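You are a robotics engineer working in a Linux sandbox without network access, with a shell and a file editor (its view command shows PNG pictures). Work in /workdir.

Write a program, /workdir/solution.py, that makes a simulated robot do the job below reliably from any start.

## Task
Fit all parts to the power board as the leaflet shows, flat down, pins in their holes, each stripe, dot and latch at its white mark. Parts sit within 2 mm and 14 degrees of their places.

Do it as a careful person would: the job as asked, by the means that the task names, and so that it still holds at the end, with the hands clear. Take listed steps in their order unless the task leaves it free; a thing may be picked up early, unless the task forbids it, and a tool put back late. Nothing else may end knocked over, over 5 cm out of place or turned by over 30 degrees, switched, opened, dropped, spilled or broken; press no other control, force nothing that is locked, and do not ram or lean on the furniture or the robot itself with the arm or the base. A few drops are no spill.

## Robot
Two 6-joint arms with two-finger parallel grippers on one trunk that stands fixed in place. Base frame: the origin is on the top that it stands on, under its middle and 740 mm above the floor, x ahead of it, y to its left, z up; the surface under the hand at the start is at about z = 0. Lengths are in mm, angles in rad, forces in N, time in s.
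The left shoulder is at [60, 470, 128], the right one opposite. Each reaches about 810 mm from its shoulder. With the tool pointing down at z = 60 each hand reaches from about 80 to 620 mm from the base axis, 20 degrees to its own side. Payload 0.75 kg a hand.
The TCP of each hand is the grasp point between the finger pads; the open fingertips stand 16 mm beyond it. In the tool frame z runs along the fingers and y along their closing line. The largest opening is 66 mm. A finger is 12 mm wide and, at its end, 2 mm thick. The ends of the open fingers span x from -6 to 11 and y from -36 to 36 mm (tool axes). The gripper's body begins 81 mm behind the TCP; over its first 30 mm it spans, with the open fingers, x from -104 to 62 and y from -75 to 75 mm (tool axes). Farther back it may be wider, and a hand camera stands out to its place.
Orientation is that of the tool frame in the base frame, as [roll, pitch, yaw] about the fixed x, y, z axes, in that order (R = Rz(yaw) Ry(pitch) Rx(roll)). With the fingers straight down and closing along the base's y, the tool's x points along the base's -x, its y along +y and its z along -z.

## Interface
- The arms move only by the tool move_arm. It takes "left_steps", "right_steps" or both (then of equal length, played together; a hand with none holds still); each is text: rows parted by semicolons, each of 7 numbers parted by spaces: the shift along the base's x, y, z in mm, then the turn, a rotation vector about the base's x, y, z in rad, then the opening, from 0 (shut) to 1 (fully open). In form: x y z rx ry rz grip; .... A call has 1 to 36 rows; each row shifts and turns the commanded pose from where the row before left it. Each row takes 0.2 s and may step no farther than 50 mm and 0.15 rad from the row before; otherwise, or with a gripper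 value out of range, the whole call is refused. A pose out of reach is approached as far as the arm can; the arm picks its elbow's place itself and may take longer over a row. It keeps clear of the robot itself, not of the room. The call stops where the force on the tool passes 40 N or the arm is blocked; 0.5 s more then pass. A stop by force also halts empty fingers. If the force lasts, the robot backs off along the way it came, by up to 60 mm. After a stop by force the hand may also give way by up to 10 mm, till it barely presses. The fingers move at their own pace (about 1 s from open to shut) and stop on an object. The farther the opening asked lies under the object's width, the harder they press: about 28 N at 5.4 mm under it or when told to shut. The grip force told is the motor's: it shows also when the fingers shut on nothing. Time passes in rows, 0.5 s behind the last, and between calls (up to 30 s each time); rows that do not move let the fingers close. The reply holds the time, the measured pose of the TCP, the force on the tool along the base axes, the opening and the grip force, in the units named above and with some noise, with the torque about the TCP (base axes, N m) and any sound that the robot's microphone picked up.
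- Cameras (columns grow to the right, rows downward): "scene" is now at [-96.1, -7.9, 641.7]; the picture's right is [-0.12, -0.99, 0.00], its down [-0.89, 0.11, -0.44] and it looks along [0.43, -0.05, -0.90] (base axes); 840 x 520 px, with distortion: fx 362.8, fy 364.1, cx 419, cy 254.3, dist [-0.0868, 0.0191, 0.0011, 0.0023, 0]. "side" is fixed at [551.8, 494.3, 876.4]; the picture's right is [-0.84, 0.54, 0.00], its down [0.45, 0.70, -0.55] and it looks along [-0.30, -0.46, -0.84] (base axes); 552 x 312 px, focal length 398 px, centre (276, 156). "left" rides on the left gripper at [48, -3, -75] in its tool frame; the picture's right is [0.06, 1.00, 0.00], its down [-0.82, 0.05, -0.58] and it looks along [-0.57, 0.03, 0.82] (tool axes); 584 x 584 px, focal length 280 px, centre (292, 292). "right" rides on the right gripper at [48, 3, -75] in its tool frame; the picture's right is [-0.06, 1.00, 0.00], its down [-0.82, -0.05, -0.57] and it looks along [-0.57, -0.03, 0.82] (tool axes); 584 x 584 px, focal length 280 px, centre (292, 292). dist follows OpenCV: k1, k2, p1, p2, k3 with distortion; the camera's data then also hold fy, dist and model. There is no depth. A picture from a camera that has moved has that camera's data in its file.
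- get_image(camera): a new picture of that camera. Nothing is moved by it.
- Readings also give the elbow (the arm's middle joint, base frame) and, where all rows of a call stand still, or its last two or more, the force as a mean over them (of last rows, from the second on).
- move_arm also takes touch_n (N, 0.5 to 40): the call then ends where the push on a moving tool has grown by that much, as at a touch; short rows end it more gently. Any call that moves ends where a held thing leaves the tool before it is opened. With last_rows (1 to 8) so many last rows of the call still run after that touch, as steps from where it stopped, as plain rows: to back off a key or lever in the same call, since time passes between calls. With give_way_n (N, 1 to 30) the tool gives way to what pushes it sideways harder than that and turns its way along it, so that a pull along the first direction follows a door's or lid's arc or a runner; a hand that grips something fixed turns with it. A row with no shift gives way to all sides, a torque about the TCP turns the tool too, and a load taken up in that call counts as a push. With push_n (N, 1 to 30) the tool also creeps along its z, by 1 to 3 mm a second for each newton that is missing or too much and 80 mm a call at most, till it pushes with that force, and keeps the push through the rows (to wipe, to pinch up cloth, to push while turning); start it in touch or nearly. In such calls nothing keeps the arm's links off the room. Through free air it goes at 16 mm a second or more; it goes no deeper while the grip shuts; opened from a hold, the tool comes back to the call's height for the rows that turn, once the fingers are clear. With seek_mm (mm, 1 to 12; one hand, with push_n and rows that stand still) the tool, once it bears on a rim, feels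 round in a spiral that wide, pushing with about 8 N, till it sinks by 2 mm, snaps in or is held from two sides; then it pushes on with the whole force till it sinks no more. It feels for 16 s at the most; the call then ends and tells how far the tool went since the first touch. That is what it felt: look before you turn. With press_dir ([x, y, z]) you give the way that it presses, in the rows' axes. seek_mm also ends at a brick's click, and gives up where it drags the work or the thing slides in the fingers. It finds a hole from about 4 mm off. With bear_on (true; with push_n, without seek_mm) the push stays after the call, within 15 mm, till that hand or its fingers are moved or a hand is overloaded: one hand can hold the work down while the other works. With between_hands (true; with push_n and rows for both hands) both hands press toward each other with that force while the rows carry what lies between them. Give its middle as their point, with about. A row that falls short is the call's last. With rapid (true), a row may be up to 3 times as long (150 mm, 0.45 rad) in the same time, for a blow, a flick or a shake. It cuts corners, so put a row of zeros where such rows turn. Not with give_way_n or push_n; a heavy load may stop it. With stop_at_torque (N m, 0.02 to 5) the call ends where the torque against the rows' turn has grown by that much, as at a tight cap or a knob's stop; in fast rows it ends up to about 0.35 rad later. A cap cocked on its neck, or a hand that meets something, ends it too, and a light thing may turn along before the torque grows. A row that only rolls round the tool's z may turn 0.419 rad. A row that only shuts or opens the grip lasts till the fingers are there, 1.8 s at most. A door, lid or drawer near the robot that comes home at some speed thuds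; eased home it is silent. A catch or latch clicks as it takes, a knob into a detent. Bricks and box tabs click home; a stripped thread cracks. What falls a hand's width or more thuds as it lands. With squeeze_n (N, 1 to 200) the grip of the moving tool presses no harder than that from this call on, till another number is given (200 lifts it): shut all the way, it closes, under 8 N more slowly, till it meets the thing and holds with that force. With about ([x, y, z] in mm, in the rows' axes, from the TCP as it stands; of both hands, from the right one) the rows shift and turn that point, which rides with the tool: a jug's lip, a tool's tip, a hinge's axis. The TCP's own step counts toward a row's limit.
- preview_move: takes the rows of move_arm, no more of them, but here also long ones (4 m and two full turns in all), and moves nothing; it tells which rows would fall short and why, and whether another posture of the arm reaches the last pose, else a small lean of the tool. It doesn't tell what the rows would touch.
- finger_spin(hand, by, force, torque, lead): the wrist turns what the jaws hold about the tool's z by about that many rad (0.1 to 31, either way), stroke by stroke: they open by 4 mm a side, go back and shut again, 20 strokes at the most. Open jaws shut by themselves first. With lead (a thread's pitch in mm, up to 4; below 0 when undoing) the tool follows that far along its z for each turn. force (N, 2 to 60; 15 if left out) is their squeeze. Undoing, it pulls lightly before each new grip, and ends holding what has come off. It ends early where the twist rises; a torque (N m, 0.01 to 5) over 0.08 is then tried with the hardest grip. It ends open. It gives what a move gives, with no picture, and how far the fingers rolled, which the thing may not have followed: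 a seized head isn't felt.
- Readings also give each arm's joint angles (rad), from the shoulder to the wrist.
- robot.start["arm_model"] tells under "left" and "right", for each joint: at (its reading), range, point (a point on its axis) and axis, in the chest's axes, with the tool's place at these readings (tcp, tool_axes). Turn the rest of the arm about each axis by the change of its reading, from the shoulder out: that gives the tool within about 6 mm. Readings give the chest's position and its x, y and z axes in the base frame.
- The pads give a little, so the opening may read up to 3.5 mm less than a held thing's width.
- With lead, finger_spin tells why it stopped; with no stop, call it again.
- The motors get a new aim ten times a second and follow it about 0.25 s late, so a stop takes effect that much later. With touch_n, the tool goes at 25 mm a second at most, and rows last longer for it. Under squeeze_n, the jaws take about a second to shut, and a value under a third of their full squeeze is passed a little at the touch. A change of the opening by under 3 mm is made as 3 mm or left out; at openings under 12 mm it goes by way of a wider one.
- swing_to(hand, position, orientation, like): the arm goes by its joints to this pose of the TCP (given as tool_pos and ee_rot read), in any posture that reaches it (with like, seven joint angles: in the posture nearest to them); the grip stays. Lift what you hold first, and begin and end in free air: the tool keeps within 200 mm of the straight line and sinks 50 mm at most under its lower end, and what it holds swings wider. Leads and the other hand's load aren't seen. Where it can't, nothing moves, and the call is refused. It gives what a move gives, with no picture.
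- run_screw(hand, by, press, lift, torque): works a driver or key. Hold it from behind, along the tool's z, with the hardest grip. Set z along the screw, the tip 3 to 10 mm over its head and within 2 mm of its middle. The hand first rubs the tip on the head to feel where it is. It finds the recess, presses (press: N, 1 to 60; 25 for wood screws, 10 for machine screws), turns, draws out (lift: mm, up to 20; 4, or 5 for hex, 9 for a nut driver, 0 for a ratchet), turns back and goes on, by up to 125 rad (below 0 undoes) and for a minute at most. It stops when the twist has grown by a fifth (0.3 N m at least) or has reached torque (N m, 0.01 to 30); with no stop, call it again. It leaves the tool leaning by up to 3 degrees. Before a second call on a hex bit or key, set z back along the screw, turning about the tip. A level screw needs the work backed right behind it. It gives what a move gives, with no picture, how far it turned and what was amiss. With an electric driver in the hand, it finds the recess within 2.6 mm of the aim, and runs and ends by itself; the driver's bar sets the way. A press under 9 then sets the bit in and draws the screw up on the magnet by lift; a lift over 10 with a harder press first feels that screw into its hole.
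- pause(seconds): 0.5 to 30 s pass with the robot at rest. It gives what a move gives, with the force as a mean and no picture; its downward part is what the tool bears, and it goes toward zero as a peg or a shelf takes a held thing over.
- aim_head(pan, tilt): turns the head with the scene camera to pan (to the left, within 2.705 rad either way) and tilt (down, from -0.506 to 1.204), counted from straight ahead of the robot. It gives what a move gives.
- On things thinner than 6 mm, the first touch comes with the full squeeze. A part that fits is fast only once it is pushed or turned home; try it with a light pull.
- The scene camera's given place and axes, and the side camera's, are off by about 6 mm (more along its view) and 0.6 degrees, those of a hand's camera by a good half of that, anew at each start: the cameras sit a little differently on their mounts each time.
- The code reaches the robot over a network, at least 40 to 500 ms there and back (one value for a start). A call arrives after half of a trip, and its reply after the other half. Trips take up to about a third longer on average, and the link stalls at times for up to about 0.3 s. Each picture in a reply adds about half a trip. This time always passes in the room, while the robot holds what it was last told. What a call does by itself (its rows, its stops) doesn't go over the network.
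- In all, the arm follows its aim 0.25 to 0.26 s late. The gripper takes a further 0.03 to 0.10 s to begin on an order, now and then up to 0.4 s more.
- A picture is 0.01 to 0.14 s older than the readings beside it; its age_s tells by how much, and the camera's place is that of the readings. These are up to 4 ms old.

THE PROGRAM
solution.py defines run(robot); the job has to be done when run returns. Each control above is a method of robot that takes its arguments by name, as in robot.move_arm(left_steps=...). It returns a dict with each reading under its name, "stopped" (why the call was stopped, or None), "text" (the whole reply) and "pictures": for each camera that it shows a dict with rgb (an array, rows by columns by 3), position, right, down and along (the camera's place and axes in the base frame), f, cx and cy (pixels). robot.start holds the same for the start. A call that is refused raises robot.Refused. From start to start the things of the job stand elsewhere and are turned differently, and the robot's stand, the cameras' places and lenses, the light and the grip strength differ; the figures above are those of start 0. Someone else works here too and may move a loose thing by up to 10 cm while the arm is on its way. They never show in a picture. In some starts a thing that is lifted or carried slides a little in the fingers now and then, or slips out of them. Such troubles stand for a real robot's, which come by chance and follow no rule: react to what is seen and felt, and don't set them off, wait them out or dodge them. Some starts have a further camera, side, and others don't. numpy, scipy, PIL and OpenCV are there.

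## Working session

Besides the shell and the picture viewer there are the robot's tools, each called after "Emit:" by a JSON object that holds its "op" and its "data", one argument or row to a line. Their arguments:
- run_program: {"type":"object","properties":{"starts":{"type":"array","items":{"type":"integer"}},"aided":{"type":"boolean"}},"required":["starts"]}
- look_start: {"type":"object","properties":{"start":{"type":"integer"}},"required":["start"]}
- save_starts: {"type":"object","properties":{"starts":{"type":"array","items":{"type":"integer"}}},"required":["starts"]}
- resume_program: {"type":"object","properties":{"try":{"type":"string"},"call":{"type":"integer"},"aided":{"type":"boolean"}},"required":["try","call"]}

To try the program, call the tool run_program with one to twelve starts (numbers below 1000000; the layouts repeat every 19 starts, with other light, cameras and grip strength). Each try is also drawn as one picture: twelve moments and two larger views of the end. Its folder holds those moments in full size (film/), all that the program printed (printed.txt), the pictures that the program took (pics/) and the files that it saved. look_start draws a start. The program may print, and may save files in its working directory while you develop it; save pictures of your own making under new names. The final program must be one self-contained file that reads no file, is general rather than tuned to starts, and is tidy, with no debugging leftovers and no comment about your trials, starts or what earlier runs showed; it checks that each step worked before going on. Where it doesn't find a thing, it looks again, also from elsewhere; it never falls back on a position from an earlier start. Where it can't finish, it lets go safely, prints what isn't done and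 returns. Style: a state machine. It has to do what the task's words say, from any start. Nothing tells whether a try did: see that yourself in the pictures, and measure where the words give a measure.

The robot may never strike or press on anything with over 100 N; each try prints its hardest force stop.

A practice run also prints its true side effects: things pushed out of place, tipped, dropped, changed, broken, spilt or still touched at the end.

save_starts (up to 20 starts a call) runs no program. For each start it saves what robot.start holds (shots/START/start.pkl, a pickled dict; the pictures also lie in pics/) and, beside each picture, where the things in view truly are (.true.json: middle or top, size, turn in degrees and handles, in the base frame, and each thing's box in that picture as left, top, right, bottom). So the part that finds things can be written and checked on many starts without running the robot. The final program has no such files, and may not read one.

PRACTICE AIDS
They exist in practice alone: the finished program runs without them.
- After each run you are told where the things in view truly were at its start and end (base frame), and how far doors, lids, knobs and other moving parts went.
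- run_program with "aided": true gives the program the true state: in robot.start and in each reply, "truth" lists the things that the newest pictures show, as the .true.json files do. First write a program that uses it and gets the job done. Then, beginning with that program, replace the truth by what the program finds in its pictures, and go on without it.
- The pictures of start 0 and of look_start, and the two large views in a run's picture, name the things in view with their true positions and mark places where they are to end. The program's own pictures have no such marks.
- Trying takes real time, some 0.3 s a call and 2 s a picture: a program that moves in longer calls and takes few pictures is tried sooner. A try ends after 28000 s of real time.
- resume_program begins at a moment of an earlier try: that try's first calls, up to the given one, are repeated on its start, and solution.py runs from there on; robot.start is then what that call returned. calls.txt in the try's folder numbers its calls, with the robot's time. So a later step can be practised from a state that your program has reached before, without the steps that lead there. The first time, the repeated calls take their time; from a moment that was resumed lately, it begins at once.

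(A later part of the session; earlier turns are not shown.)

```bash
cd /workdir; cat src/70_job.py
```

```text
# ---------------------------------------------------------------- the job

# Doubts of a part's pose (mm, rad): one that rests, in the base's axes, and one that is held, in the tool's.
RESTING = (1.5, 1.5, 0.2, 0.01, 0.01, 0.05)
SEATED = (0.8, 0.8, 0.15, 0.005, 0.005, 0.02)
GRIPPED = (0.4, 1.0, 0.4, 0.02, 0.04, 0.02)
SLIPPED = (3.0, 1.0, 3.0, 0.05, 0.3, 0.05)
SLIPS = [(0, 0, 0), (0, 0, -0.2), (0, 0, 0.2), (-3, 0, 0), (3, 0, 0), (0, 3, 0), (0, 6, 0)]  # tool x, z; turn about y
SURVEY_SPOTS = [(120, 60), (130, 230), (120, 360), (-20, 370), (-160, 330), (-200, 200), (-190, 60)]


class Job:
    """The state machine. Each state is a method that does one step, checks it and gives the next state."""
    PATIENCE = 10  # setbacks over one place

    def __init__(self, robot):
        self.robot, self.rng, self.print = robot, np.random.default_rng(0), Print()
        self.arms = [Arm(robot, name) for name in SIDES]
        self.room = self.arm = self.place = self.part = self.step = self.views = None
        self.hold = self.origin = None  # of a part that is held: its pose in the tool frame, and where it was taken
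        self.glimpse = None  # how it looked when its pose in the fingers was last fixed
        self.misses = 0  # how often its pins did not drop in with this grip
        self.dropped = False  # whether it has left the fingers unasked
        self.shaken = False  # whether things may have moved since the last survey
        self.setbacks = collections.Counter()
        self.shunned = collections.defaultdict(list)  # for each kind, where a close look did not find it
        self.reviews = 0

    def run(self):
        state = self.prepare
        while state:
            note(state=state, job=self) #D
            try:
                state = state()
            except (Setback, self.robot.Refused) as setback:
                note('SETBACK', state.__name__, setback) #D
                self.setbacks[self.place] += 1
                state = self.recover if self.setbacks[self.place] < 2 * self.PATIENCE else self.finish

    # ------------------------------------------------------------ looking

    def use(self, arm):
        """Makes this arm the one at work, and parks the other."""
        if self.arm not in (None, arm):
            self.arm.travel(self.room.blocks(), Arm.PARK)
        self.arm = arm

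    def look_at(self, target, ranges, cost):
        """A view of the target from a posture that is free, easy and cheap by this cost of joints and eye."""
        arm, blocks = self.arm, self.room.blocks()
        wary = blocks + [slab(pose(), (2000, 2000), 35)]
        arm.grip = FULL_OPENING
        for count, stretch in ((700, 1.0), (4000, 1.2), (8000, 1.6)):
            q, eyes = arm.viewpoints(target, (ranges[0], stretch * ranges[1]), count)
            costs = arm.strain(q) + cost(np.nan_to_num(q), unit(eyes - target))
            for _ in range(5):
                k, _ = cheapest(costs, lambda some: np.where(arm.clearance(wary, q[some]) < AMPLE, np.inf, 0))
                if k is None:
                    break
                path = arm.route(blocks, q[k])
                if path is not None:
                    arm.move(path)
                    return arm.look()
                costs[k] = np.inf
        raise Setback('no view')

    def look_down_at(self, target):
        return self.look_at(target, (250, 280), lambda q, up: 0.15 * abs(q - self.arm.q).max(1) + 8 * (1 - up[:, 2]))

    def look_round(self, part, count, views=()):
        """Close views of the part, each from another side and past the other parts."""
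        views, target = list(views), part.middle

        def cost(q, up):
            alike = sum((up @ unit(view.pose[:3, 3] - target)).clip(0) ** 6 for view in views)
            return (0.2 * abs(q - self.arm.q).max(1) + 2.5 * alike + 8 * (0.75 - up[:, 2]).clip(0)
                    + 2 * self.room.hidden(part, up))

        while len(views) < count:
            views.append(self.look_at(target, (130, 160), cost))
        return views

    def sweep(self, arm):
        """Views from above of this arm's half of the work area."""
        self.use(arm)
        return [self.look_down_at(carry(self.room.station, (x, y * arm.side, 10))) for x, y in SURVEY_SPOTS]

    def seek_board(self, view):
        """The camera's pose over the board, which may be well off its guess, or None."""
        board, told = self.room.board, view.pose
        _, found, scale = self.print.search(view, board, 60, np.radians(np.arange(-9, 10, 3)), (0.88, 0.94, 1, 1.06, 1.13))
        found[:3, 3] = told[:3, 3] + (found[:3, 3] - told[:3, 3]) / scale
        view.pose = board @ inv(found) @ told
        points, _ = self.print.register(view, board, (20, 0.1))
        camera, view.pose = inv(board) @ view.pose, told
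        return camera if len(points) > 25 else None

    def track_board(self, view, near, reaches):
        """Corrects the board's pose by its print round this point; tells whether the print was seen."""
        for reach in reaches:
            board, count = self.print.track(view, self.room.board, near, reach)
            note(' board', count, gap(board @ inv(self.room.board) @ pose(p=near), pose(p=near))[[0, 1, 5]] * [1, 1, 57]) #D
            if count >= 3 + reach // 4:
                self.room.shift_board(board)
                return True
        return False

    def loose(self, kind):
        return [part for part in self.room.parts if part.shape.kind == kind and not part.place]

    def open_places(self):
        return [place for place in PLACES if all(part.place != place for part in self.room.parts)]

    def discover(self, chart, kind, count, *barred):
        known = [part.block for part in self.room.parts] + self.room.fixtures() + self.shunned[kind] + list(barred)
        found = chart.find(shapes()[kind], count, known, self.rng)
        note('found', kind, [(p.shape.kind[:7], round(p.quality, 1), p.middle.round()) for p in found]) #D
        self.room.parts += found

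    # ------------------------------------------------------------ states: getting to know the place

    def prepare(self):
        """Parks the arms, and finds the board and the station with the head's camera."""
        for arm in self.arms:
            arm.swing(Arm.PARK)
        self.arm = None
        for pan, tilt in ((0, 1.1), (0.3, 1.0), (-0.3, 1.0), (0, 0.85)):
            self.robot.aim_head(pan=pan, tilt=tilt)
            view = View(self.robot.get_image(camera='scene')['pictures']['scene'])
            score, board, _ = self.print.search(view, pose(p=(310, 0, BOARD_Z)), 180, np.radians(np.arange(0, 360, 4)))
            if score > 0.6:
                view.gain = balance([view], board)
                station, share = find_station([view], 2.0, np.radians(np.arange(-20, 21)))
                if share > 0.6:
                    self.room = Room(station, board)
                    return self.calibrate
        raise Setback('the board is not to be seen')

    def calibrate(self):
        """Learns where the hands truly are from their views of the board, and surveys the parts."""
        sightings, views = [], {}
        for arm in self.arms:
            self.use(arm)
            mine = []

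            def cost(q, up):
                apart = lengths((q[:, None] - [view.q for view in mine + [arm]]) * [2, 1, 1, 1, 1, 0.6]).min(1)
                return 0.5 * abs(q - arm.q).max(1) - apart.clip(0, 1.2) * bool(mine) + 3 * (0.75 - up[:, 2]).clip(0)

            for _ in range(14):
                target = carry(self.room.board, self.rng.uniform(-1, 1, 3) * (50, 30, 0))
                view = self.look_at(target, (230, 270) if len(mine) < 2 else (170, 240), cost)
                camera = self.seek_board(view)
                if camera is not None:
                    mine.append(view)
                    sightings.append((arm, view.q, camera))
                    self.room.board, misses = calibrate(self.arms, sightings, self.room.board)
                    if (misses[-len(mine):] < 3).sum() >= 8:
                        break
            else:
                raise Setback('the arm could not be measured')
            note('calibrated', arm.name, misses.round(1)) #D
            arm.gain = balance(mine, self.room.board)
            views[arm] = mine + self.sweep(arm)
        for arm, view in ((arm, view) for arm in views for view in views[arm]):
            view.tool, view.gain = arm.tool_at(view.q), arm.gain
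            view.pose = view.tool @ arm.mount
        self.views = sum(views.values(), [])
        self.print.learn(self.views, self.room.board)
        self.room.bench = self.room.station = self.station_in(self.views)
        return self.survey

    def station_in(self, views):
        return find_station(views, 1.0, yaw_of(self.room.station) + np.radians(np.arange(-6, 6.1, 0.25)))[0]

    def survey(self):
        """Finds the foams' slits in the views, and the parts that are not yet known."""
        views, self.views, self.shaken = self.views, None, False
        self.room.slits = [slit for side in SLITS for slit in find_slits(views, self.room.station, side)]
        chart = Chart(self.room, views)
        barred = [] if self.place else [Block(self.room.board, (*BOARD_HALF + 14, 60)), slab(pose(), (50, 900), 100, (-25, 0))]
        for kind in KINDS:
            lacking = sum(place.kind == kind for place in self.open_places()) - len(self.loose(kind))
            if lacking > 0:
                self.discover(chart, kind, lacking, *barred)
        return self.choose

    def resurvey(self):
        """Looks over the whole work area again, for the mat, the board and the parts may have moved."""
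        self.shaken = False
        self.views = [view for arm in sorted(self.arms, key=lambda arm: arm is not self.arm) for view in self.sweep(arm)]
        before = self.room.station #D
        self.room.shift_station(self.station_in(self.views))
        note('station moved', gap(self.room.station, before)[[0, 1, 5]] * [1, 1, 57]) #D
        middle = self.room.board[:3, 3]
        view = self.look_down_at(middle)
        self.views.append(view)
        if not self.track_board(view, middle, [12]):
            before = self.room.board
            self.room.shift_board(self.print.search(view, before, 120, np.radians(np.arange(-45, 46, 3)))[1])
            if not self.track_board(view, middle, [12]):
                self.room.shift_board(before)
        self.track_board(view, middle, [3])
        return self.survey

    # ------------------------------------------------------------ states: one part

    def choose(self):
        """Takes the next place of the leaflet, and the nearest part for it."""
        places = [place for place in self.open_places() if self.setbacks[place] < self.PATIENCE]
        if not places:
            return self.review
        self.place = places[0]
        if self.shaken:
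            return self.resurvey
        kind, seat = self.place.kind, (self.room.board @ self.place.pose)[:3, 3]
        doubtful = [part for part in self.room.parts if not part.named and {kind, part.shape.kind} <= set(ALIKE)]
        self.part = min(self.loose(kind) or doubtful, default=None,
                        key=lambda part: norm(part.middle - seat) - 300 * part.named)
        return self.examine if self.part else self.search

    def shun(self):
        """Keeps in mind that the part is not to be had at this spot."""
        self.shunned[self.part.shape.kind].append(Block(pose(p=self.part.middle), (8, 8, 40)))
        return self.search

    def search(self):
        """Looks for a part that is not where it was: round that spot first, then everywhere."""
        kind = self.place.kind
        if self.part:
            spot = self.part.middle
            self.room.parts.remove(self.part)
            self.part, before = None, len(self.loose(kind))
            views = [self.look_down_at(spot * (1, 1, 0) + shift) for shift in 60 * rz(np.arange(3) * 2.1)[:, :, 0]]
            self.discover(Chart(self.room, views), kind, 1)
            if len(self.loose(kind)) > before:
                return self.choose
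        else:
            self.shunned[kind].clear()
        self.setbacks[self.place] += 1
        self.room.parts = [part for part in self.room.parts
                           if part.named or part.quality > 1.6 + 0.4 * self.setbacks[self.place]]
        return self.resurvey

    def examine(self):
        """Finds from close by how the part lies."""
        part, shape = self.part, self.part.shape
        step = plan(self.room, self.arms, part, self.place, self.rng)
        self.use(step.arm if step.cost < np.inf else self.arms[int(part.middle[1] < 0)])
        views = self.look_round(part, 3)
        if norm(part.pose[:3, 3] - (self.room.board @ self.place.pose)[:3, 3]) < 10 and self.seated(part, self.place, views):
            part.place, part.named = self.place, True
            return self.choose
        floor = self.room.floor_round(part.middle)
        seen = identify(views, shape, part.middle, 12, floor, self.rng, [part.pose], rivals=not part.named)
        note('examined', seen.shape.kind, 'q %.1f tilt %.0f' % (seen.quality, np.degrees(np.arccos(seen.pose[2, 2]))), #D
             seen.middle, 'moved', seen.middle - part.middle, '%.0f' % np.degrees(turned_by(shape, seen.pose, part.pose)), fit=(seen.shape.kind, seen.pose, 3)) #D
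        agrees = norm(seen.middle - part.middle) < 2 and turned_by(shape, seen.pose, part.pose, spin=False) < 0.1
        if seen.quality < max(0.7, seen.shape.poor - agrees):
            self.setbacks[self.place] += 1
            return self.shun
        upright, part.spun = seen.pose[2, 2] > 0.8, True
        if seen.shape.blank and upright:
            slit = min(self.room.slits, key=lambda slit: slit.distance(seen.pose[:3, 3]))
            part.spun = slit.distance(seen.pose[:3, 3]) < 1.5
            seen.pose = pose(turn_onto(EZ, seen.pose[:3, 2]) @ slit.pose[:3, :3], seen.pose[:3, 3])
        part.shape, part.pose, part.quality, part.named, part.read = seen.shape, seen.pose, seen.quality, True, upright
        return self.grasp if part.shape.kind == self.place.kind else self.choose

    def grasp(self):
        """Takes the part, keeping it in sight on the way down."""
        part, shape = self.part, self.part.shape
        step = plan(self.room, self.arms, part, self.place, self.rng)
        if step.cost == np.inf:
            raise Setback('no way to grip it')
        self.use(step.arm)
        arm, floor = self.arm, self.room.floor_round(part.middle)
        planned = moved(part.pose @ step.grip, -part.middle)
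        note('plan', arm.name, 'cost %.1f' % step.cost, 'final' if step.final else 'rest %.0f' % step.end[2, 2], 'open %.1f' % step.opening, #D
             'closing', step.grip[:3, 1], 'tilt %.0f' % np.degrees(np.arccos(-(part.pose @ step.grip)[2, 2]))) #D

        def goal(height):
            return moved(planned, part.middle + height * way_out(planned))

        def sight():
            fit = follow([arm.look()], shape, part.pose, RESTING, floor=floor)
            note(' sight q %.1f' % fit.quality, gap(fit.pose, part.pose) * [1, 1, 1, 57, 57, 57], fit=(shape.kind, fit.pose, 1)) #D
            if fit.quality > shape.poor - 0.7:
                part.pose = fit.pose
            return fit.quality

        def make_sure():
            if sight() < max(-1.5, shape.poor - 1 - 0.7 * self.setbacks[self.place]):
                self.room.failures.append(goal(0))
                raise Setback('it is not where it was')

        arm.grip = step.opening
        arm.travel(self.room.blocks(), arm.joints_for(goal(HOVER)))
        make_sure()
        arm.line(goal(16))
        make_sure()
        arm.lower(goal(0))
        miss = gap(arm.tool, goal(0))
        note(' arrived', miss[:3] @ arm.tool[:3, :3], miss[3:] * 57, 'dz %.1f' % miss[2], arm.reply[arm.name + '_wrist_force']) #D
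        sight()
        if miss[2] > 3.5:
            self.room.failures.append(goal(0))
            raise Setback('the fingers did not get down')
        hold = inv(arm.tool) @ part.pose
        arm.set_grip(0)
        self.hold, self.origin, self.glimpse, self.misses = squared(shape, hold), part.pose, None, 0
        note(' shut %.1f of %.1f' % (arm.opening, width_in(shape, inv(self.hold))), arm.reply[arm.name + '_grip_force']) #D
        if not self.holding():
            self.room.failures.append(goal(0))
            raise Setback('the fingers shut on nothing')
        return self.draw_out

    def draw_out(self):
        """Raises the part a little. Where the foam clings to it, a pull too light to lift the mat works it free."""
        arm, start, clings = self.arm, self.arm.tool[2, 3], False
        arm.line(moved(arm.tool, 7 * EZ))
        for _ in range(120):
            clings = clings or arm.force[2] < -9.5
            if clings:
                self.shaken = True
                arm.rest(15)
            note(' draw %.1f' % (arm.tool[2, 3] - start), arm.force, arm.opening) #D
            if not self.holding():
                raise Setback('it slipped out')
            if arm.tool[2, 3] - start > (8 if clings else 4.5) and arm.force[2] > -7.5:
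                arm.feel()
                return self.lift
            step = (0.4 * (12 * EZ + arm.force)).clip((-1, -1, -5), (1, 1, 5)) if clings else 3 * EZ
            arm.play([np.r_[step, 0, 0, 0]])
        arm.set_grip(arm.opening + PICK_ROOM)
        self.hold = None
        raise Setback('it is stuck')

    def lift(self):
        """Lifts the part, and sees how it sits in the fingers."""
        self.arm.line(moved(self.arm.tool, (self.origin[2, 3] + HOVER - self.part.pose[2, 3]) * EZ))
        self.see_hold(self.arm.look())
        return self.carry

    def holding(self):
        """Whether the part is still between the fingers; if so, the room is told where it is."""
        if self.hold is not None and self.arm.opening < 5:
            self.hold, self.dropped = None, True
        if self.hold is None:
            self.arm.load = np.zeros((0, 3))
        else:
            self.arm.load, self.part.pose = carry(self.hold, self.part.shape.hull), self.arm.tool @ self.hold
        return self.hold is not None

    def see_hold(self, view):
        """Corrects by a view how the part sits in the fingers; gives how it seems to sit now."""
        if not self.holding():
            raise Setback('it slipped out')
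        shape, tool, guess = self.part.shape, self.arm.tool, self.part.pose
        fit = follow([view], shape, guess, GRIPPED, tool[:3, :3], held=True)
        note(' hold q %.1f' % fit.quality, np.kron(np.eye(2), tool[:3, :3].T) @ gap(fit.pose @ pose(p=shape.middle), guess @ pose(p=shape.middle)) * [1, 1, 1, 57, 57, 57], 'open %.1f' % self.arm.opening, fit=(shape.kind, fit.pose, 1)) #D
        if self.glimpse and self.glimpse.matches(view):
            return inv(tool) @ fit.pose
        guesses = [tool @ small((x, 0, z, 0, angle, 0)) @ self.hold for x, z, angle in SLIPS]
        other = max((follow([view], shape, T, SLIPPED, tool[:3, :3], held=True) for T in guesses),
                    key=lambda fit: fit.score)
        note('  slip? q %.1f' % other.quality, np.kron(np.eye(2), tool[:3, :3].T) @ gap(other.pose @ pose(p=shape.middle), guess @ pose(p=shape.middle)) * [1, 1, 1, 57, 57, 57], 'TAKEN' * int(other.quality > max(fit.quality + 0.5, min(shape.poor - 0.4, 1.3)))) #D
        if other.quality > max(fit.quality + 0.5, min(shape.poor - 0.4, 1.3)):
            fit = other
        if not self.glimpse or lengths(carry(fit.pose, shape.hull) - carry(guess, shape.hull)).mean() > 1.2:
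            self.hold = inv(tool) @ fit.pose
            self.holding()
        self.glimpse = Glimpse(view, carry(fit.pose, shape.hull))
        return inv(tool) @ fit.pose

    def carry(self):
        """Decides where the held part goes, and brings it over there."""
        arm, part = self.arm, self.part
        if self.misses >= 2:
            part.read, part.spun = False, part.spun and self.step.final
        self.step = Planner(self.room, self.arms, part, self.place, arm).first_step()
        note('carry', 'cost %.1f' % self.step.cost, 'final' if self.step.final else 'rest %.0f' % self.step.end[2, 2], self.step.end[:3, 3]) #D
        if self.step.cost == np.inf:
            self.room.failures.append(self.origin @ inv(self.hold))
            self.step.end = self.origin
        self.hover(self.step.end)
        if self.step.cost == np.inf:
            return self.set_down
        if self.step.final:
            return self.insert
        return self.stand if self.step.end[2, 2] > 0.9 and not part.shape.stands else self.set_down

    def hover(self, end):
        self.arm.travel(self.room.blocks(self.part), self.arm.joints_for(moved(end @ inv(self.hold), HOVER * EZ)))

    def let_go(self, room):
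        """Takes the push off the part, opens the fingers by this much and draws them clear."""
        arm, rise = self.arm, min((self.arm.force[2] - 3) / 2.2, 5)
        if rise > 0.5:
            arm.play([np.r_[0, 0, rise, 0, 0, 0]])
        if not self.holding():
            raise Setback('it slipped out')
        before = arm.tool
        arm.set_grip(width_in(self.part.shape, inv(self.hold)) + room)
        self.hold = None
        self.holding()
        arm.feel()
        note(' opened %.1f' % rise, gap(arm.tool, before)[:3], arm.force, arm.edge) #D
        for height in (12, HOVER):
            arm.line(moved(before, height * way_out(before)))
            note(' lifted', gap(arm.tool, moved(before, height * way_out(before))) * [1, 1, 1, 57, 57, 57]) #D

    def way_to(self, end, view):
        """The tool's pose at which the held part would be at end, and the part's way there."""
        hold = self.see_hold(view)
        note(' miss', gap(self.arm.tool @ hold, end) * [1, 1, 1, 57, 57, 57], self.arm.reply[self.arm.name + '_wrist_force']) #D
        return end @ inv(hold), gap(end, self.arm.tool @ hold)[:3]

    def set_down(self):
        """Rests the part on a floor, so that it can be taken another way."""
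        arm, end = self.arm, self.step.end
        arm.line(moved(self.way_to(end, arm.look())[0], 14 * EZ))
        drop = gap(self.way_to(end, arm.look())[0], arm.tool)[2] - 0.7
        arm.lower(moved(arm.tool, drop * EZ))
        note(' down', gap(arm.tool @ self.hold, end) * [1, 1, 1, 57, 57, 57], arm.reply[arm.name + '_wrist_force']) #D
        self.let_go(PICK_ROOM)
        self.setbacks[self.place] += 0.5
        return self.choose

    def feed(self, aim):
        """Sets the part's pins on their holes, slides them over these till they drop in, and pushes it home.

        Each further trial slides from another side, and twists a round part as well."""
        arm, shape, top = self.arm, self.part.shape, 3.0
        twists = np.multiply([0, 0, 1, -1, 0, 2, -2, 0], 0.28 if shape.blank else 0.17) if shape.round else np.zeros(5)
        for trial, twist in enumerate(twists):
            aside = 2.5 * bool(trial) * self.step.end[:3, :3] @ rz((trial - 1) * np.pi / 3) @ EY
            arm.line(moved(aim(twist)[0], 17 * EZ + 2 * aside))
            for height, share in ((8, 1.5), (2, 1)):
                arm.nudge(aim(twist)[1] + height * EZ + share * aside)
            arm.press(2)
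            way, lag = aim(twist)[1], np.zeros(3)
            top = max(top, -way[2])
            if -way[2] > min(top - 2.3, 3):
                shift, start = way + 2.2 * unit(way * (1, 1, 0)), arm.tool
                arm.press(1.5, shift)
                way, lag = aim(twist)[1], shift - gap(arm.tool, start)[:3]
            if -way[2] < min(top - 2.3, 3):
                note('in after', trial, 'top %.1f' % top, lag) #D
                return arm.play([np.r_[-0.15 * lag[:2], 0, 0, 0, 0]] * 4, push_n=7, press_dir=[0, 0, -1])
            arm.feel()
            arm.line(moved(arm.tool, 10 * EZ))
        self.room.failures.append(moved(arm.tool, -14 * EZ))
        self.misses += 1
        self.shaken |= not self.step.final
        raise Setback('the pins did not drop in')

    def stand(self):
        """Stands the part in a slit of the foam, so that it can be taken from above."""
        self.feed(lambda twist: self.way_to(self.step.end @ pose(rz(twist)), self.arm.look()))
        self.let_go(PICK_ROOM)
        self.setbacks[self.place] += 0.5
        return self.choose

    def insert(self):
        """Puts the part into its holes, by the print round them."""
        on_board, looks = inv(self.room.board) @ self.step.end, itertools.count()

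        def aim(twist):
            view, first = self.arm.look(), not next(looks)
            if not self.track_board(view, carry(self.room.board, on_board[:3, 3]), (3, 12)[:1 + first]) and first:
                self.room.failures.append(moved(self.arm.tool, -HOVER * EZ))
                self.misses, self.shaken = self.misses + 1, True
                raise Setback('the print is not to be seen')
            return self.way_to(self.room.board @ on_board @ pose(rz(twist)), view)

        self.feed(aim)
        self.let_go(BOARD_ROOM)
        return self.check

    def seated(self, part, place, views):
        """Whether the views show the part flat down at this place, the right way round."""
        shape, seat = part.shape, self.room.board @ place.pose
        if shape.two_way and seat[:3, 0] @ part.pose[:3, 0] < 0:
            seat = seat @ pose(rz(np.pi))
        best = locate(views, shape, carry(seat, shape.middle), 3, BOARD_Z, self.rng, [seat])
        tight = follow(views, shape, seat, SEATED, floor=BOARD_Z)
        reversed_ = best.pose[2, 2] > 0.9 and not shape.blank and turned_by(shape, best.pose, seat) > 0.6
        fit = tight if tight.quality > best.quality - 0.25 and not reversed_ else best
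        miss = gap(fit.pose @ pose(p=shape.middle), seat @ pose(p=shape.middle))
        note('CHECK', place.label, 'q %.1f tight %.1f' % (best.quality, tight.quality), miss * [1, 1, 1, 57, 57, 57], gap(best.pose @ pose(p=shape.middle), seat @ pose(p=shape.middle)) * [1, 1, 1, 57, 57, 57], fit=(shape.kind, fit.pose, len(views))) #D
        if fit.quality < shape.poor - 0.7:
            return False
        part.pose = fit.pose
        return norm(miss[:2]) < 1.8 and miss[2] < 1.8 and turned_by(shape, fit.pose, seat, not shape.blank) < 0.22

    def check(self):
        """Makes sure that the part sits as it should."""
        if not self.seated(self.part, self.place, self.look_round(self.part, 2, [self.arm.look()])):
            raise Setback('it does not sit right')
        self.part.place = self.place
        return self.choose

    # ------------------------------------------------------------ states: setbacks and the end

    def recover(self):
        """Gets the hand clear, and takes the work up again."""
        if self.room is None or not self.room.parts and self.place is None:
            return self.prepare
        arm = self.arm
        if arm.reply['stopped']:
            self.shaken = True
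            self.room.failures.append(arm.tool)
        arm.rest(0.5)
        arm.feel()
        if arm.clearance(self.room.blocks(*[self.part] * self.holding()), arm.q) < AMPLE:
            arm.line(moved(arm.tool, HOVER * way_out(arm.tool)))
        if self.holding():
            self.see_hold(arm.look())
            return self.carry
        if self.part in self.room.parts and not self.part.named:
            return self.shun
        dropped, self.dropped = self.dropped, False
        return self.search if dropped else self.choose

    def review(self):
        """Looks at all fitted parts once more, and gives the places that are still open another turn."""
        self.reviews += 1
        if self.reviews > 3:
            return self.finish
        views = []
        for part in sorted((part for part in self.room.parts if part.place), key=lambda part: part.middle[1]):
            plain = [view for view in views if norm(view.pose[:3, 3] - part.middle) < 190
                     and self.room.hidden(part, unit(view.pose[:3, 3] - part.middle)[None])[0] < 0.2]
            mine = self.look_round(part, 2, views_of(plain, part.middle, part.shape.radius, 3))
            views += [view for view in mine if view not in views]
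            if not self.seated(part, part.place, mine):
                part.place = None
        for place in self.open_places():
            self.setbacks[place] = min(self.setbacks[place], self.PATIENCE / 2)
        return self.choose if self.open_places() else self.finish

    def finish(self):
        """Puts back what is still held, parks the arm and tells what isn't done."""
        if self.arm and self.holding():
            with contextlib.suppress(Setback, self.robot.Refused):
                self.hover(self.origin)
            with contextlib.suppress(Setback, self.robot.Refused):
                self.arm.play([np.r_[-8 * EZ, 0, 0, 0]] * 36, touch_n=6)
            with contextlib.suppress(Setback, self.robot.Refused):
                self.let_go(PICK_ROOM)
        if self.arm:
            with contextlib.suppress(Setback, self.robot.Refused):
                self.arm.travel(self.room.blocks(), Arm.PARK)
        undone = [place.label for place in (self.open_places() if self.room else PLACES)]
        print('Not fitted: ' + ', '.join(undone) if undone else 'All parts are fitted.')


def squared(shape, hold):
    """How a part that lay so between the open fingers sits once they have shut on it."""
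    closing = hold[1, :3]
    if shape.round and abs(closing[2]) < 0.7:
        normal = unit(closing * (1, 1, 0))
    else:
        normal = np.sign(closing) * (abs(closing) == abs(closing).max())
    R = turn_onto(hold[:3, :3] @ normal, EY) @ hold[:3, :3]
    across = (shape.hull - shape.middle) @ R[1]
    middle = carry(hold, shape.middle) * (1, 0, 1) - EY * (across.max() + across.min()) / 2
    return pose(R, middle - R @ shape.middle)


def run(robot):
    Job(robot).run()
```

```bash
cd /workdir; cat src/50_arm.py src/10_geometry.py
```

```text
# ---------------------------------------------------------------- one arm

FULL_OPENING = 66.0


class Setback(Exception):
    """A step did not go as planned."""


def twist_at(point, origin, axes):
    """How a shift along, and a turn about, these axes at origin move a pose at point."""
    J = np.zeros((6, 6))
    J[:3, :3] = J[3:, 3:] = axes
    J[:3, 3:] = np.cross(axes.T, point - origin).T
    return J


def cheapest(costs, penalties, batch=24, limit=np.inf):
    """The index with the least sum of cost and penalty, and that sum; penalties are dear to work out."""
    order, best = np.argsort(costs), None
    for first in range(0, len(order), batch):
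        some = order[first:first + batch]
        some = some[costs[some] < limit]
        if not len(some):
            break
        totals = costs[some] + penalties(some)
        if totals.min() < limit:
            best, limit = some[totals.argmin()], totals.min()
    return best, limit


def way_out(tools):
    """The steepest direction in which the fingers can leave what lies between them."""
    return unit(EZ - tools[..., 2:3, 1] * tools[..., :3, 1])


class Arm:
    """An arm. Its joint angles are as the motors read them; its poses are the true ones, once calibrated."""
    PARK = np.array([0.1, -0.2, 1.55, 0, 1.7, 0])

    def __init__(self, robot, name):
        self.robot, self.name, self.side, self.rng = robot, name, SIDES[name], np.random.default_rng(1)
        self.errors = np.zeros(18)  # of its base (6), its joints' zeros (6) and its camera's mount (6)
        self.bias = np.zeros(6)  # of the joints' readings against those that come with a picture
        self.edge = np.zeros(6)  # where each joint's command lies in its play, from -1 to 1
        self.grip, self.gain = FULL_OPENING, np.ones(3)
        self.load = np.zeros((0, 3))  # the corners of what it holds, in the tool frame
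        self.take(robot.start)

    def take(self, reply):
        self.reply, self.opening = reply, reply[self.name + '_opening']
        self.force = np.array(reply[self.name + '_wrist_force'], float)
        self.q = np.delete(reply[self.name + '_joint angles'], 2) + self.bias

    def tool_at(self, q):
        return small(self.errors[:6]) @ forward(self.side, q + self.errors[6:12])

    def joints_for(self, T):
        return inverse(self.side, inv(small(self.errors[:6])) @ T) - self.errors[6:12]

    @property
    def mount(self):
        return small(self.errors[12:]) @ camera_mount(self.side)

    @property
    def tool(self):
        return self.tool_at(self.q)

    def look(self):
        view = View(self.robot.get_image(camera=self.name)['pictures'][self.name])
        change = wrap(inverse(self.side, view.told @ inv(camera_mount(self.side))) - self.q)
        if abs(change).max() < 0.1:
            self.bias, self.q = self.bias + 0.3 * change, self.q + change
        view.q, view.tool, view.opening, view.gain = self.q, self.tool, self.opening, self.gain
        view.pose = view.tool @ self.mount
        note(view=view, arm=self.name) #D
        return view

    def jacobian(self, q, point):
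        """How each of the errors moves a pose at this point that rides on the hand."""
        q = q + self.errors[6:12]
        T, elbow, wrist = links(self.side, q)
        s, upper = -self.side, rz(-self.side * q[0])
        fore = upper @ ry(q[1] + q[2])
        axes = np.array([s * EZ, upper[:, 1], upper[:, 1], s * fore[:, 2],
                         (fore @ rz(s * q[3]))[:, 1], s * T[:3, 2]])
        pivots = np.array([shoulder(self.side)] * 2 + [elbow] + [wrist] * 3)
        return np.c_[twist_at(point, np.zeros(3), np.eye(3)), np.r_[np.cross(axes, point - pivots).T, axes.T],
                     twist_at(point, T[:3, 3], T[:3, :3])]

    def strain(self, q):
        """A cost that grows toward the ends of the joints' ranges and the singular postures."""
        room = np.minimum(q - JOINT_MIN, JOINT_MAX - q)
        room[..., 4] = np.minimum(room[..., 4], q[..., 4] + self.errors[10] - JOINT_MIN[4])
        cost = ((1 - room / (0.1, 0.2, 0.3, 0.5, 0.4, 0.3)).clip(0) ** 2).sum(-1) + 0.15 * q[..., 3] ** 2
        return np.where((room > 0).all(-1), cost, np.inf)

    def limb_clearance(self, blocks, q):
        _, elbow, wrist = links(self.side, q + self.errors[6:12])
        crook = elbow - (rz(-self.side * q[..., 0]) @ ry(q[..., 1]))[..., 0] * UPPER_ARM[0]
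        limbs = np.stack([crook, elbow, *(wrist + share * (elbow - wrist) for share in (0.15, 0.3, 0.45, 0.6))], -2)
        return clearance(blocks, carry(small(self.errors[:6]), limbs), np.array([10, 50, 35, 35, 35, 35]))

    def clearance(self, blocks, q):
        """How far the arm and its load keep from the blocks in each of these postures."""
        points, radii, spread = hand_balls()
        points = carry(self.tool_at(q), np.vstack([points + spread * self.grip_width, self.load]))
        return np.minimum(clearance(blocks, points, np.r_[radii, np.zeros(len(self.load))]),
                          self.limb_clearance(blocks, q))

    @property
    def grip_width(self):
        return max(self.grip, self.opening)

    @staticmethod
    def friction(q):
        """How far gravity takes each joint past its command, and half the play about that."""
        reach = ry(q[1])[0] @ UPPER_ARM
        return (np.array([0, 13.8 + 0.055 * reach, 6.5, 0, 0, 0]) / 1000,
                np.array([3, 15.4 + 0.028 * reach, 8.5, 3, 4.5, 4]) / 1000)

    def feel(self):
        """Reads from the friction in the motors' torques where each joint lies in its play; the hand must be free."""
        wrist = links(self.side, self.q + self.errors[6:12])[2]
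        torques = -np.r_[self.force / 1000, self.reply[self.name + '_torque']] @ self.jacobian(self.q, wrist)[:, 6:12]
        self.edge = ((torques + (0, 0.3, 0, 0, 0, 0)) / (0.3, 1.1, 1.0, 0.15, 0.22, np.inf)).clip(-1, 1)

    def command_for(self, q, edge):
        sag, play = self.friction(q)
        return q - sag + play * edge

    def rows(self, start, end, stride):
        for count in itertools.count(1):
            poses = forward(self.side, np.linspace(start, end, count + 1))
            steps = np.c_[np.diff(poses[:, :3, 3], axis=0), turn_vector(poses[1:, :3, :3] @ inv(poses[:-1])[:, :3, :3])]
            if lengths(steps[:, :3]).max() <= stride and lengths(steps[:, 3:]).max() <= 0.14:
                return list(steps)

    def play(self, steps, **options):
        for first in range(0, len(steps), 36):
            text = '; '.join('%.3f %.3f %.3f %.6f %.6f %.6f %.4f' % (*step, self.grip / FULL_OPENING)
                             for step in steps[first:first + 36])
            self.take(self.robot.move_arm(**{self.name + '_steps': text}, **options))
            if self.reply['stopped'] or 'out of reach' in self.reply['text']:
                self.edge = np.zeros(6)
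                raise Setback(self.reply['stopped'] or 'the arm fell short')

    def move(self, path, stride=45.0, share=1.0, rest=0):
        """Goes by the joints through these postures, taking up this share of their play as they reverse."""
        q, edge, steps = self.q, self.edge, []
        aim = self.command_for(q, edge)
        for goal in path:
            turned = np.where(abs(goal - q) > 0.0007, np.sign(goal - q), edge)
            slack = share * (turned - edge) * self.friction(q)[1]
            if abs(slack).max() > 0.01 and abs(goal - q).max() > 0.01:
                steps += self.rows(aim, aim + slack, stride)
                aim, slack = aim + slack, 0
            end = aim + slack + self.command_for(goal, turned) - self.command_for(q, turned)
            steps += self.rows(aim, end, stride)
            far, aim, q, edge = abs(goal - q) > 0.01, end, goal, turned
        self.play(steps + [np.zeros(6)] * rest)
        sag, play = self.friction(self.q)
        self.edge = np.where(far, edge, ((aim - self.q + sag) / play).clip(-1, 1))

    def line(self, goal, stride=12.0, **options):
        """Goes straight to this pose of the tool."""
        way = gap(goal, self.tool)
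        shares = np.linspace(0, 1, 2 + int(norm(way[:3]) / 25))[1:]
        path = self.joints_for(np.array([moved(self.tool, share * way[:3], share * way[3:]) for share in shares]))
        if not abs(np.diff([self.q, *path], axis=0)).max() < 0.8:
            raise Setback('no straight way')
        self.move(path, stride, **options)

    def nudge(self, shift, stride=4.0, share=0.8, rest=0, **options):
        """Makes a short shift, drawn out sideways by what the joints' play will swallow."""
        sag, play = self.friction(self.q)
        aim, step, height = self.command_for(self.q, self.edge), np.array(shift, float), self.tool[2, 3]

        def end(step):
            return inverse(self.side, moved(forward(self.side, aim), step))

        for _ in range(30):
            change = end(step) - aim
            real = change - change.clip(-share * play * (1 + self.edge), share * play * (1 - self.edge))
            step[:2] += 0.8 * (shift - (self.tool_at(self.q + real) - self.tool)[:3, 3])[:2]
        if not norm(step - shift) < 20:
            raise Setback('no straight way')
        count = max(1, math.ceil(norm(step) / stride))
        self.play([np.r_[step, 0, 0, 0] / count] * count + [np.zeros(6)] * rest, **options)
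        if 'push_n' in options:
            step[2] = self.tool[2, 3] - height
        self.edge = ((end(step) - self.q + sag) / play).clip(-1, 1)

    def lower(self, goal):
        """Goes down to this pose in short steps, till it is there or bears on something."""
        self.nudge(gap(moved(goal, 6 * way_out(goal)), self.tool)[:3])
        for _ in range(3):
            self.nudge(gap(goal, self.tool)[:3])
            if self.tool[2, 3] < goal[2, 3] + 1.2 or self.force[2] > 8:
                break

    def press(self, force, shift=(0, 0, 0)):
        """Presses downward with this force, and meanwhile slides slowly by this much."""
        self.nudge(np.multiply(shift, (1, 1, 0)), stride=0.6, rest=4, push_n=force, press_dir=[0, 0, -1])

    def set_grip(self, width):
        self.grip = float(np.clip(width, 0, FULL_OPENING))
        self.play([np.zeros(6)])

    def rest(self, seconds):
        self.take(self.robot.pause(seconds=seconds))

    def route(self, blocks, goal):
        """Postures that lead to goal with room to spare, or None."""
        if np.isnan(goal).any():
            return None
        least = self.clearance(blocks, np.array([self.q, goal]))
        ends = self.tool_at(np.array([self.q, goal]))

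        def free(path):
            if np.isnan(path).any():
                return False
            postures = np.vstack([np.linspace(a, b, 2 + int(abs(b - a).max() / 0.03)) for a, b in zip(path, path[1:])])
            tips = self.tool_at(postures)[:, :3, 3]
            needed = np.minimum(least - 0.5 + 0.25 * lengths(tips[:, None] - ends[:, :3, 3]), 12).min(1)
            return all((self.clearance(blocks, postures[first::4]) >= needed[first::4]).all() for first in (0, 2, 1, 3)
                       if first < len(postures))

        def steps_from(q):
            steps = q + self.rng.normal(0, (0.3, 0.3, 0.3, 0.3, 0.3, 0.01), (80, 6))
            steps = steps.clip(np.minimum(JOINT_MIN, q), np.maximum(JOINT_MAX, q))
            steps = steps[np.argsort(-self.tool_at(steps)[:, 2, 3])]
            return itertools.islice((step for step in steps if free([q, step])), 8)

        def paths():
            inward = -unit((ends[:, :3, 3] - shoulder(self.side)) * [1, 1, 0])
            for height, back in ((0, 0), (70, 0), (110, 0), (110, 50), (170, 70), (240, 120)):
                rise = (height - ends[:, 2, 3]).clip(0)
                yield self.joints_for(moved(ends, rise[:, None] * EZ + back * inward))[rise + back > 0]
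            pairs = list(itertools.product(steps_from(self.q), steps_from(goal)))
            yield from pairs
            yield from ((a, self.PARK, b) for a, b in pairs)

        if least[1] < -3:
            return None
        return next(([*vias, goal] for vias in paths() if free([self.q, *vias, goal])), None)

    def travel(self, blocks, goal):
        path = self.route(blocks, goal)
        if path is None:
            raise Setback('no free way')
        self.move(path)

    def swing(self, q):
        T = forward(self.side, q)
        self.take(self.robot.swing_to(hand=self.name, position=T[:3, 3].tolist(),
                                      orientation=Rotation.from_matrix(T[:3, :3]).as_euler('xyz').tolist(),
                                      like=np.insert(q, 2, 0).tolist()))

    def viewpoints(self, target, ranges, count):
        """Postures at random whose camera has the target in view, and where the camera then is."""
        rng, outward = self.rng, math.atan2(*(target - shoulder(self.side))[1::-1])
        R = (rz(outward) @ ry(rng.uniform(-0.9, 0.55, count)) @ rx(rng.normal(0, 0.25, count))
             @ rz(rng.uniform(-np.pi, np.pi, count)) @ DOWN)
        seen = unit(np.c_[rng.uniform(-0.1, 0.1, count), rng.uniform(-0.4, 0, count), np.ones(count)])
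        local = carry(self.mount, seen * rng.uniform(*ranges, (count, 1)))
        tools = pose(R, target - np.einsum('nij,nj->ni', R, local))
        return self.joints_for(tools), carry(tools, self.mount[:3, 3])


def calibrate(arms, sightings, board):
    """Fits the arms' errors and the board's pose to the cameras' poses as the board showed them."""
    doubt = np.r_[[3] * 3, [0.006] * 3, [0.008, 0.02, 0.02, 0.06, 0.06, 0.06], [4] * 3, [0.008] * 3]
    weight = 1 / np.r_[np.tile(doubt, len(arms)), 100, 100, 1]
    noise, focus = np.repeat([0.15, 0.0006], 3), pose(p=(0, 0, 110))
    for damping in (100, 30, 10, 3, 2, 2):
        A, b, misses = [np.diag(weight)], [-weight * np.r_[np.ravel([a.errors for a in arms]), 0, 0, 0]], []
        for arm, q, camera in sightings:
            expected = arm.tool_at(q) @ arm.mount @ focus
            miss = gap(board @ camera @ focus, expected) / noise
            J, first = np.zeros((6, len(weight))), 18 * arms.index(arm)
            J[:, first:first + 18] = arm.jacobian(q, expected[:3, 3])
            J[:, -3:] = -twist_at(expected[:3, 3], board[:3, 3], np.eye(3))[:, [0, 1, 5]]
            misses.append(norm(miss) / 6 ** 0.5)
            trust = 1 / math.hypot(1, misses[-1] / damping)
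            A.append(trust * J / noise[:, None])
            b.append(trust * miss)
        x = np.linalg.lstsq(np.vstack(A), np.concatenate(b), rcond=None)[0]
        for k, arm in enumerate(arms):
            arm.errors = arm.errors + x[18 * k:18 * k + 18]
        board = moved(board, (x[-3], x[-2], 0), x[-1] * EZ)
    return board, np.array(misses)


# ---------------------------------------------------------------- geometry

EX, EY, EZ = np.eye(3)


def about(axis, angle):
    """The turn about the x, y or z axis; like most functions here, it takes arrays as well."""
    R, i, j = np.zeros(np.shape(angle) + (3, 3)), (axis + 1) % 3, (axis + 2) % 3
    R[..., axis, axis] = 1
    R[..., i, i] = R[..., j, j] = np.cos(angle)
    R[..., j, i] = np.sin(angle)
    R[..., i, j] = -R[..., j, i]
    return R


rx, ry, rz = (functools.partial(about, axis) for axis in range(3))


def turn(vector):
    return cv2.Rodrigues(np.asarray(vector, float))[0]


def turn_vector(R):
    return Rotation.from_matrix(R).as_rotvec()


def turn_onto(a, b):
    """The least turn that takes the direction a to the direction b."""
    return Rotation.align_vectors(b, a)[0].as_matrix()


def pose(R=np.eye(3), p=(0, 0, 0)):
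    T = np.zeros(np.broadcast_shapes(np.shape(R)[:-2], np.shape(p)[:-1]) + (4, 4))
    T[..., :3, :3], T[..., :3, 3], T[..., 3, 3] = R, p, 1
    return T


def inv(T):
    return np.linalg.inv(T)


def carry(T, points):
    shift = T[..., None, :3, 3] if np.ndim(points) > 1 else T[..., :3, 3]
    return np.asarray(points, float) @ np.swapaxes(T[..., :3, :3], -1, -2) + shift


def grid(*values):
    """All combinations of these values, one flat array for each."""
    return [axis.ravel() for axis in np.meshgrid(*values, indexing='ij')]


def small(x):
    """The pose made of a shift and a rotation vector."""
    return pose(turn(x[3:6]), x[:3])


def moved(T, shift=(0, 0, 0), spin=(0, 0, 0)):
    """T shifted along, and turned in its place about, the base's axes."""
    return pose(turn(spin) @ T[..., :3, :3], T[..., :3, 3] + shift)


def gap(A, B):
    """The shift and the turn, in the base's axes, that lead from B to A."""
    return np.r_[A[:3, 3] - B[:3, 3], turn_vector(A[:3, :3] @ B[:3, :3].T)]


def norm(v):
    return float(np.linalg.norm(v))


def lengths(vectors):
    return np.linalg.norm(vectors, axis=-1)


def unit(v):
    return np.asarray(v, float) / lengths(v)[..., None]


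def wrap(angle):
    return (angle + np.pi) % (2 * np.pi) - np.pi


def yaw_of(T):
    return math.atan2(T[1, 0], T[0, 0])


# ---------------------------------------------------------------- the arms' build

SIDES = {'left': 1.0, 'right': -1.0}
# The ranges in which the joints are used: clear of the robot itself and of singular postures.
JOINT_MIN = np.array([-0.5, -0.75, 0.36, -1.9, 0.2, -2.95])
JOINT_MAX = np.array([1.31, 1.16, 2.7, 1.9, 2.12, 2.95])
UPPER_ARM, FOREARM, HAND = np.array([59.55, 0, 300.0]), 300.0, 199.7
DOWN = np.diag([-1.0, 1.0, -1.0])


def shoulder(side):
    return np.array([60.0, 470.0 * side, 128.0])


def links(side, q):
    """The tool's pose, the elbow and the wrist at the joint angles q."""
    upper = rz(-side * q[..., 0]) @ ry(q[..., 1])
    fore = upper @ ry(q[..., 2])
    elbow = shoulder(side) + upper @ UPPER_ARM
    wrist = elbow + fore[..., 2] * FOREARM
    R = fore @ rz(-side * q[..., 3]) @ ry(q[..., 4]) @ rz(-side * q[..., 5])
    return pose(R, wrist + R[..., 2] * HAND), elbow, wrist


def forward(side, q):
    return links(side, q)[0]


def inverse(side, T):
    """The joint angles that give the tool pose T; they hold a NaN where it is too far."""
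    w = T[..., :3, 3] - T[..., :3, 2] * HAND - shoulder(side)
    upper, crook = norm(UPPER_ARM), math.atan2(UPPER_ARM[0], UPPER_ARM[2])
    cosine = (lengths(w) ** 2 - upper ** 2 - FOREARM ** 2) / (2 * upper * FOREARM)
    waist, bend = np.arctan2(w[..., 1], w[..., 0]), np.arccos(np.where(abs(cosine) > 1, np.nan, cosine))
    lean = (np.arctan2(lengths(w[..., :2]), w[..., 2]) - crook
            - np.arctan2(FOREARM * np.sin(bend), upper + FOREARM * cosine))
    M = ry(-lean - bend - crook) @ rz(-waist) @ T[..., :3, :3]
    return np.stack([-side * waist, lean, bend + crook, -side * np.arctan2(M[..., 1, 2], M[..., 0, 2]),
                     np.arccos(M[..., 2, 2].clip(-1, 1)), -side * np.arctan2(M[..., 2, 1], -M[..., 2, 0])], -1)


def camera_mount(side):
    """The hand camera's pose in the tool frame, by the drawing."""
    return pose(rz(math.radians(90 - 3.42 * side)) @ rx(math.radians(-35.11)), (48, -2.9 * side, -75))


# ---------------------------------------------------------------- pictures

class View:
    """A picture without distortion, and the pose of its camera."""

    def __init__(self, picture):
        self.rgb = np.ascontiguousarray(picture['rgb'])
        self.f, self.centre = picture['f'], np.array([picture['cx'], picture['cy']]) - 0.5
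        if picture.get('dist') is not None:
            K = np.array([[self.f, 0, self.centre[0]], [0, self.f, self.centre[1]], [0, 0, 1]])
            raw = K.copy()
            raw[1, 1] = picture['fy']
            self.rgb = cv2.undistort(self.rgb, raw, np.asarray(picture['dist'], float), None, K)
        axes = np.array([picture['right'], picture['down'], picture['along']]).T
        self.told = pose(Rotation.from_matrix(axes).as_matrix(), picture['position'])
        self.pose, self.gain, self.tool, self.opening = self.told, np.ones(3), None, 0.0
        self.size = np.array(self.rgb.shape[1::-1])

    def project(self, points, camera=None):
        camera = self.pose if camera is None else camera
        local = (points - camera[:3, 3]) @ camera[:3, :3]
        return local[..., :2] / np.maximum(local[..., 2:], 1.0) * self.f + self.centre

    def rays(self, pixels):
        flat = (np.asarray(pixels, float) - self.centre) / self.f
        return np.concatenate([flat, np.ones_like(flat[..., :1])], -1) @ self.pose[:3, :3].T

    def ground(self, pixels, z):
        """Where these pixels lie if they are at the height z."""
        rays = self.rays(pixels)
        return self.pose[:3, 3] + rays * (z - self.pose[2, 3]) / np.minimum(rays[..., 2:], -1e-3)

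    def holds(self, pixels, margin=2):
        return ((pixels >= margin) & (pixels <= self.size - 1 - margin)).all(-1)

    def flatten(self, image, plane, half, step):
        """The image as seen square onto a plane (rows along its y), and where it is valid."""
        u, v = (np.arange(-round(h / step), round(h / step) + 1) * step for h in half)
        points = plane[:3, 3] + u[None, :, None] * plane[:3, 0] + v[:, None, None] * plane[:3, 1]
        pixels = self.project(points).astype(np.float32)
        return cv2.remap(image, pixels, None, cv2.INTER_LINEAR), self.holds(pixels)
```

```bash
cd /workdir; cat tmp/q6.py; for s in 38 39 40 41 42 43 44 45 46 47 48 49; do echo == $s; grep -a calibrated runs/025_start$s/out.txt | cut -c1-200; done
```

```text
from rv import *
import json
np.set_printoptions(precision=2,suppress=True,linewidth=200)
for run in sys.argv[1:]:
  R,V=loadrun(run); st=pickle.load(open('/workdir/shots/0/start.pkl','rb')); job=Job(Fake(st))
  f=sorted(glob.glob(f'/workdir/runs/{run}/pics/*scene.png'))[1 if glob.glob(f'/workdir/runs/{run}/pics/000_scene.png') else 0]; j=json.load(open(f[:-3]+'json')); j['rgb']=cv2.imread(f)[:,:,::-1]; view=View(j)
  score, board, _ = job.print.search(view, pose(p=(310, 0, BOARD_Z)), 180, np.radians(np.arange(0, 360, 4)))
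  print(f,score,board[:3,3],np.degrees(yaw_of(board))); job.room=Room(pose(p=(310,10,0)),board); S=[]
  for n in sorted(V)[:14]:
    v=V[n]; v.pose=v.tool@job.arms[0].mount if 0 else v.pose; cam=job.seek_board(v)
    if cam is None: print(n,'none'); continue
    S.append((job.arms[0],v.q,cam)); job.room.board,m=calibrate(job.arms,S,job.room.board); print(n,m.round(1),job.room.board[:2,3],'%.1f'%np.degrees(yaw_of(job.room.board)), 'told-fk',gap(v.told,forward(1,v.q)@camera_mount(1))*[1,1,1,57,57,57])
  print(job.arms[0].errors*np.r_[1,1,1,57,57,57,[57]*6,1,1,1,57,57,57])
== 38
== 39
20 calibrated left [0.8 0.5 0.3 0.9 0.7 0.8 0.7 0.5]
51 calibrated right [0.8 0.5 0.3 0.9 0.7 0.8 0.7 0.5 0.6 0.3 0.6 0.3 0.4 0.4 0.5 0.5]
== 40
20 calibrated left [0.9 0.7 0.7 1.7 0.5 0.9 0.6 0.8]
51 calibrated right [0.9 0.7 0.7 1.7 0.5 0.9 0.6 0.8 0.5 0.7 0.5 0.3 0.5 0.6 0.6 0.5]
== 41
20 calibrated left [0.4 0.9 0.4 0.4 0.7 0.4 0.9 0.5]
51 calibrated right [0.4 0.9 0.4 0.4 0.7 0.4 0.9 0.5 0.9 0.3 1.  0.5 1.5 1.  1.2 0.6]
== 42
20 calibrated left [1.3 0.8 0.5 0.6 0.9 1.  0.9 0.5]
51 calibrated right [1.3 0.8 0.5 0.6 0.9 1.  0.9 0.5 0.8 0.6 0.3 1.  0.5 0.7 0.6 0.2]
== 43
20 calibrated left [0.8 0.4 0.6 0.7 0.4 0.5 0.7 0.6]
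51 calibrated right [0.9 0.4 0.6 0.7 0.4 0.5 0.7 0.6 0.3 0.7 0.7 0.6 0.4 0.6 0.5 0.5]
== 44
20 calibrated left [1.1 0.7 1.8 1.2 1.2 1.5 1.  1.2]
51 calibrated right [1.1 0.7 1.8 1.2 1.2 1.5 1.  1.2 1.8 1.1 1.  0.5 1.4 0.6 1.6 1.4]
== 45
20 calibrated left [0.8 1.6 0.7 1.1 1.1 1.1 1.1 0.7]
51 calibrated right [0.8 1.6 0.7 1.1 1.1 1.  1.1 0.7 0.6 0.5 0.6 0.9 0.7 0.5 0.9 0.5]
== 46
20 calibrated left [0.8 0.7 0.7 1.1 0.7 1.  0.8 0.7]
51 calibrated right [0.8 0.7 0.7 1.1 0.7 0.9 0.8 0.7 1.  0.9 1.8 0.8 0.7 0.9 0.9 0.9]
== 47
20 calibrated left [0.5 0.4 0.9 1.2 0.6 0.6 0.7 0.8]
51 calibrated right [0.5 0.4 0.9 1.2 0.6 0.6 0.7 0.8 0.6 0.6 0.9 0.9 0.5 0.8 1.3 0.5]
== 48
== 49
20 calibrated left [0.7 0.9 0.5 0.5 0.7 0.4 1.2 0.7]
51 calibrated right [0.7 0.9 0.5 0.5 0.7 0.4 1.2 0.6 0.6 1.  2.  0.5 0.9 1.2 1.  1.1]
```

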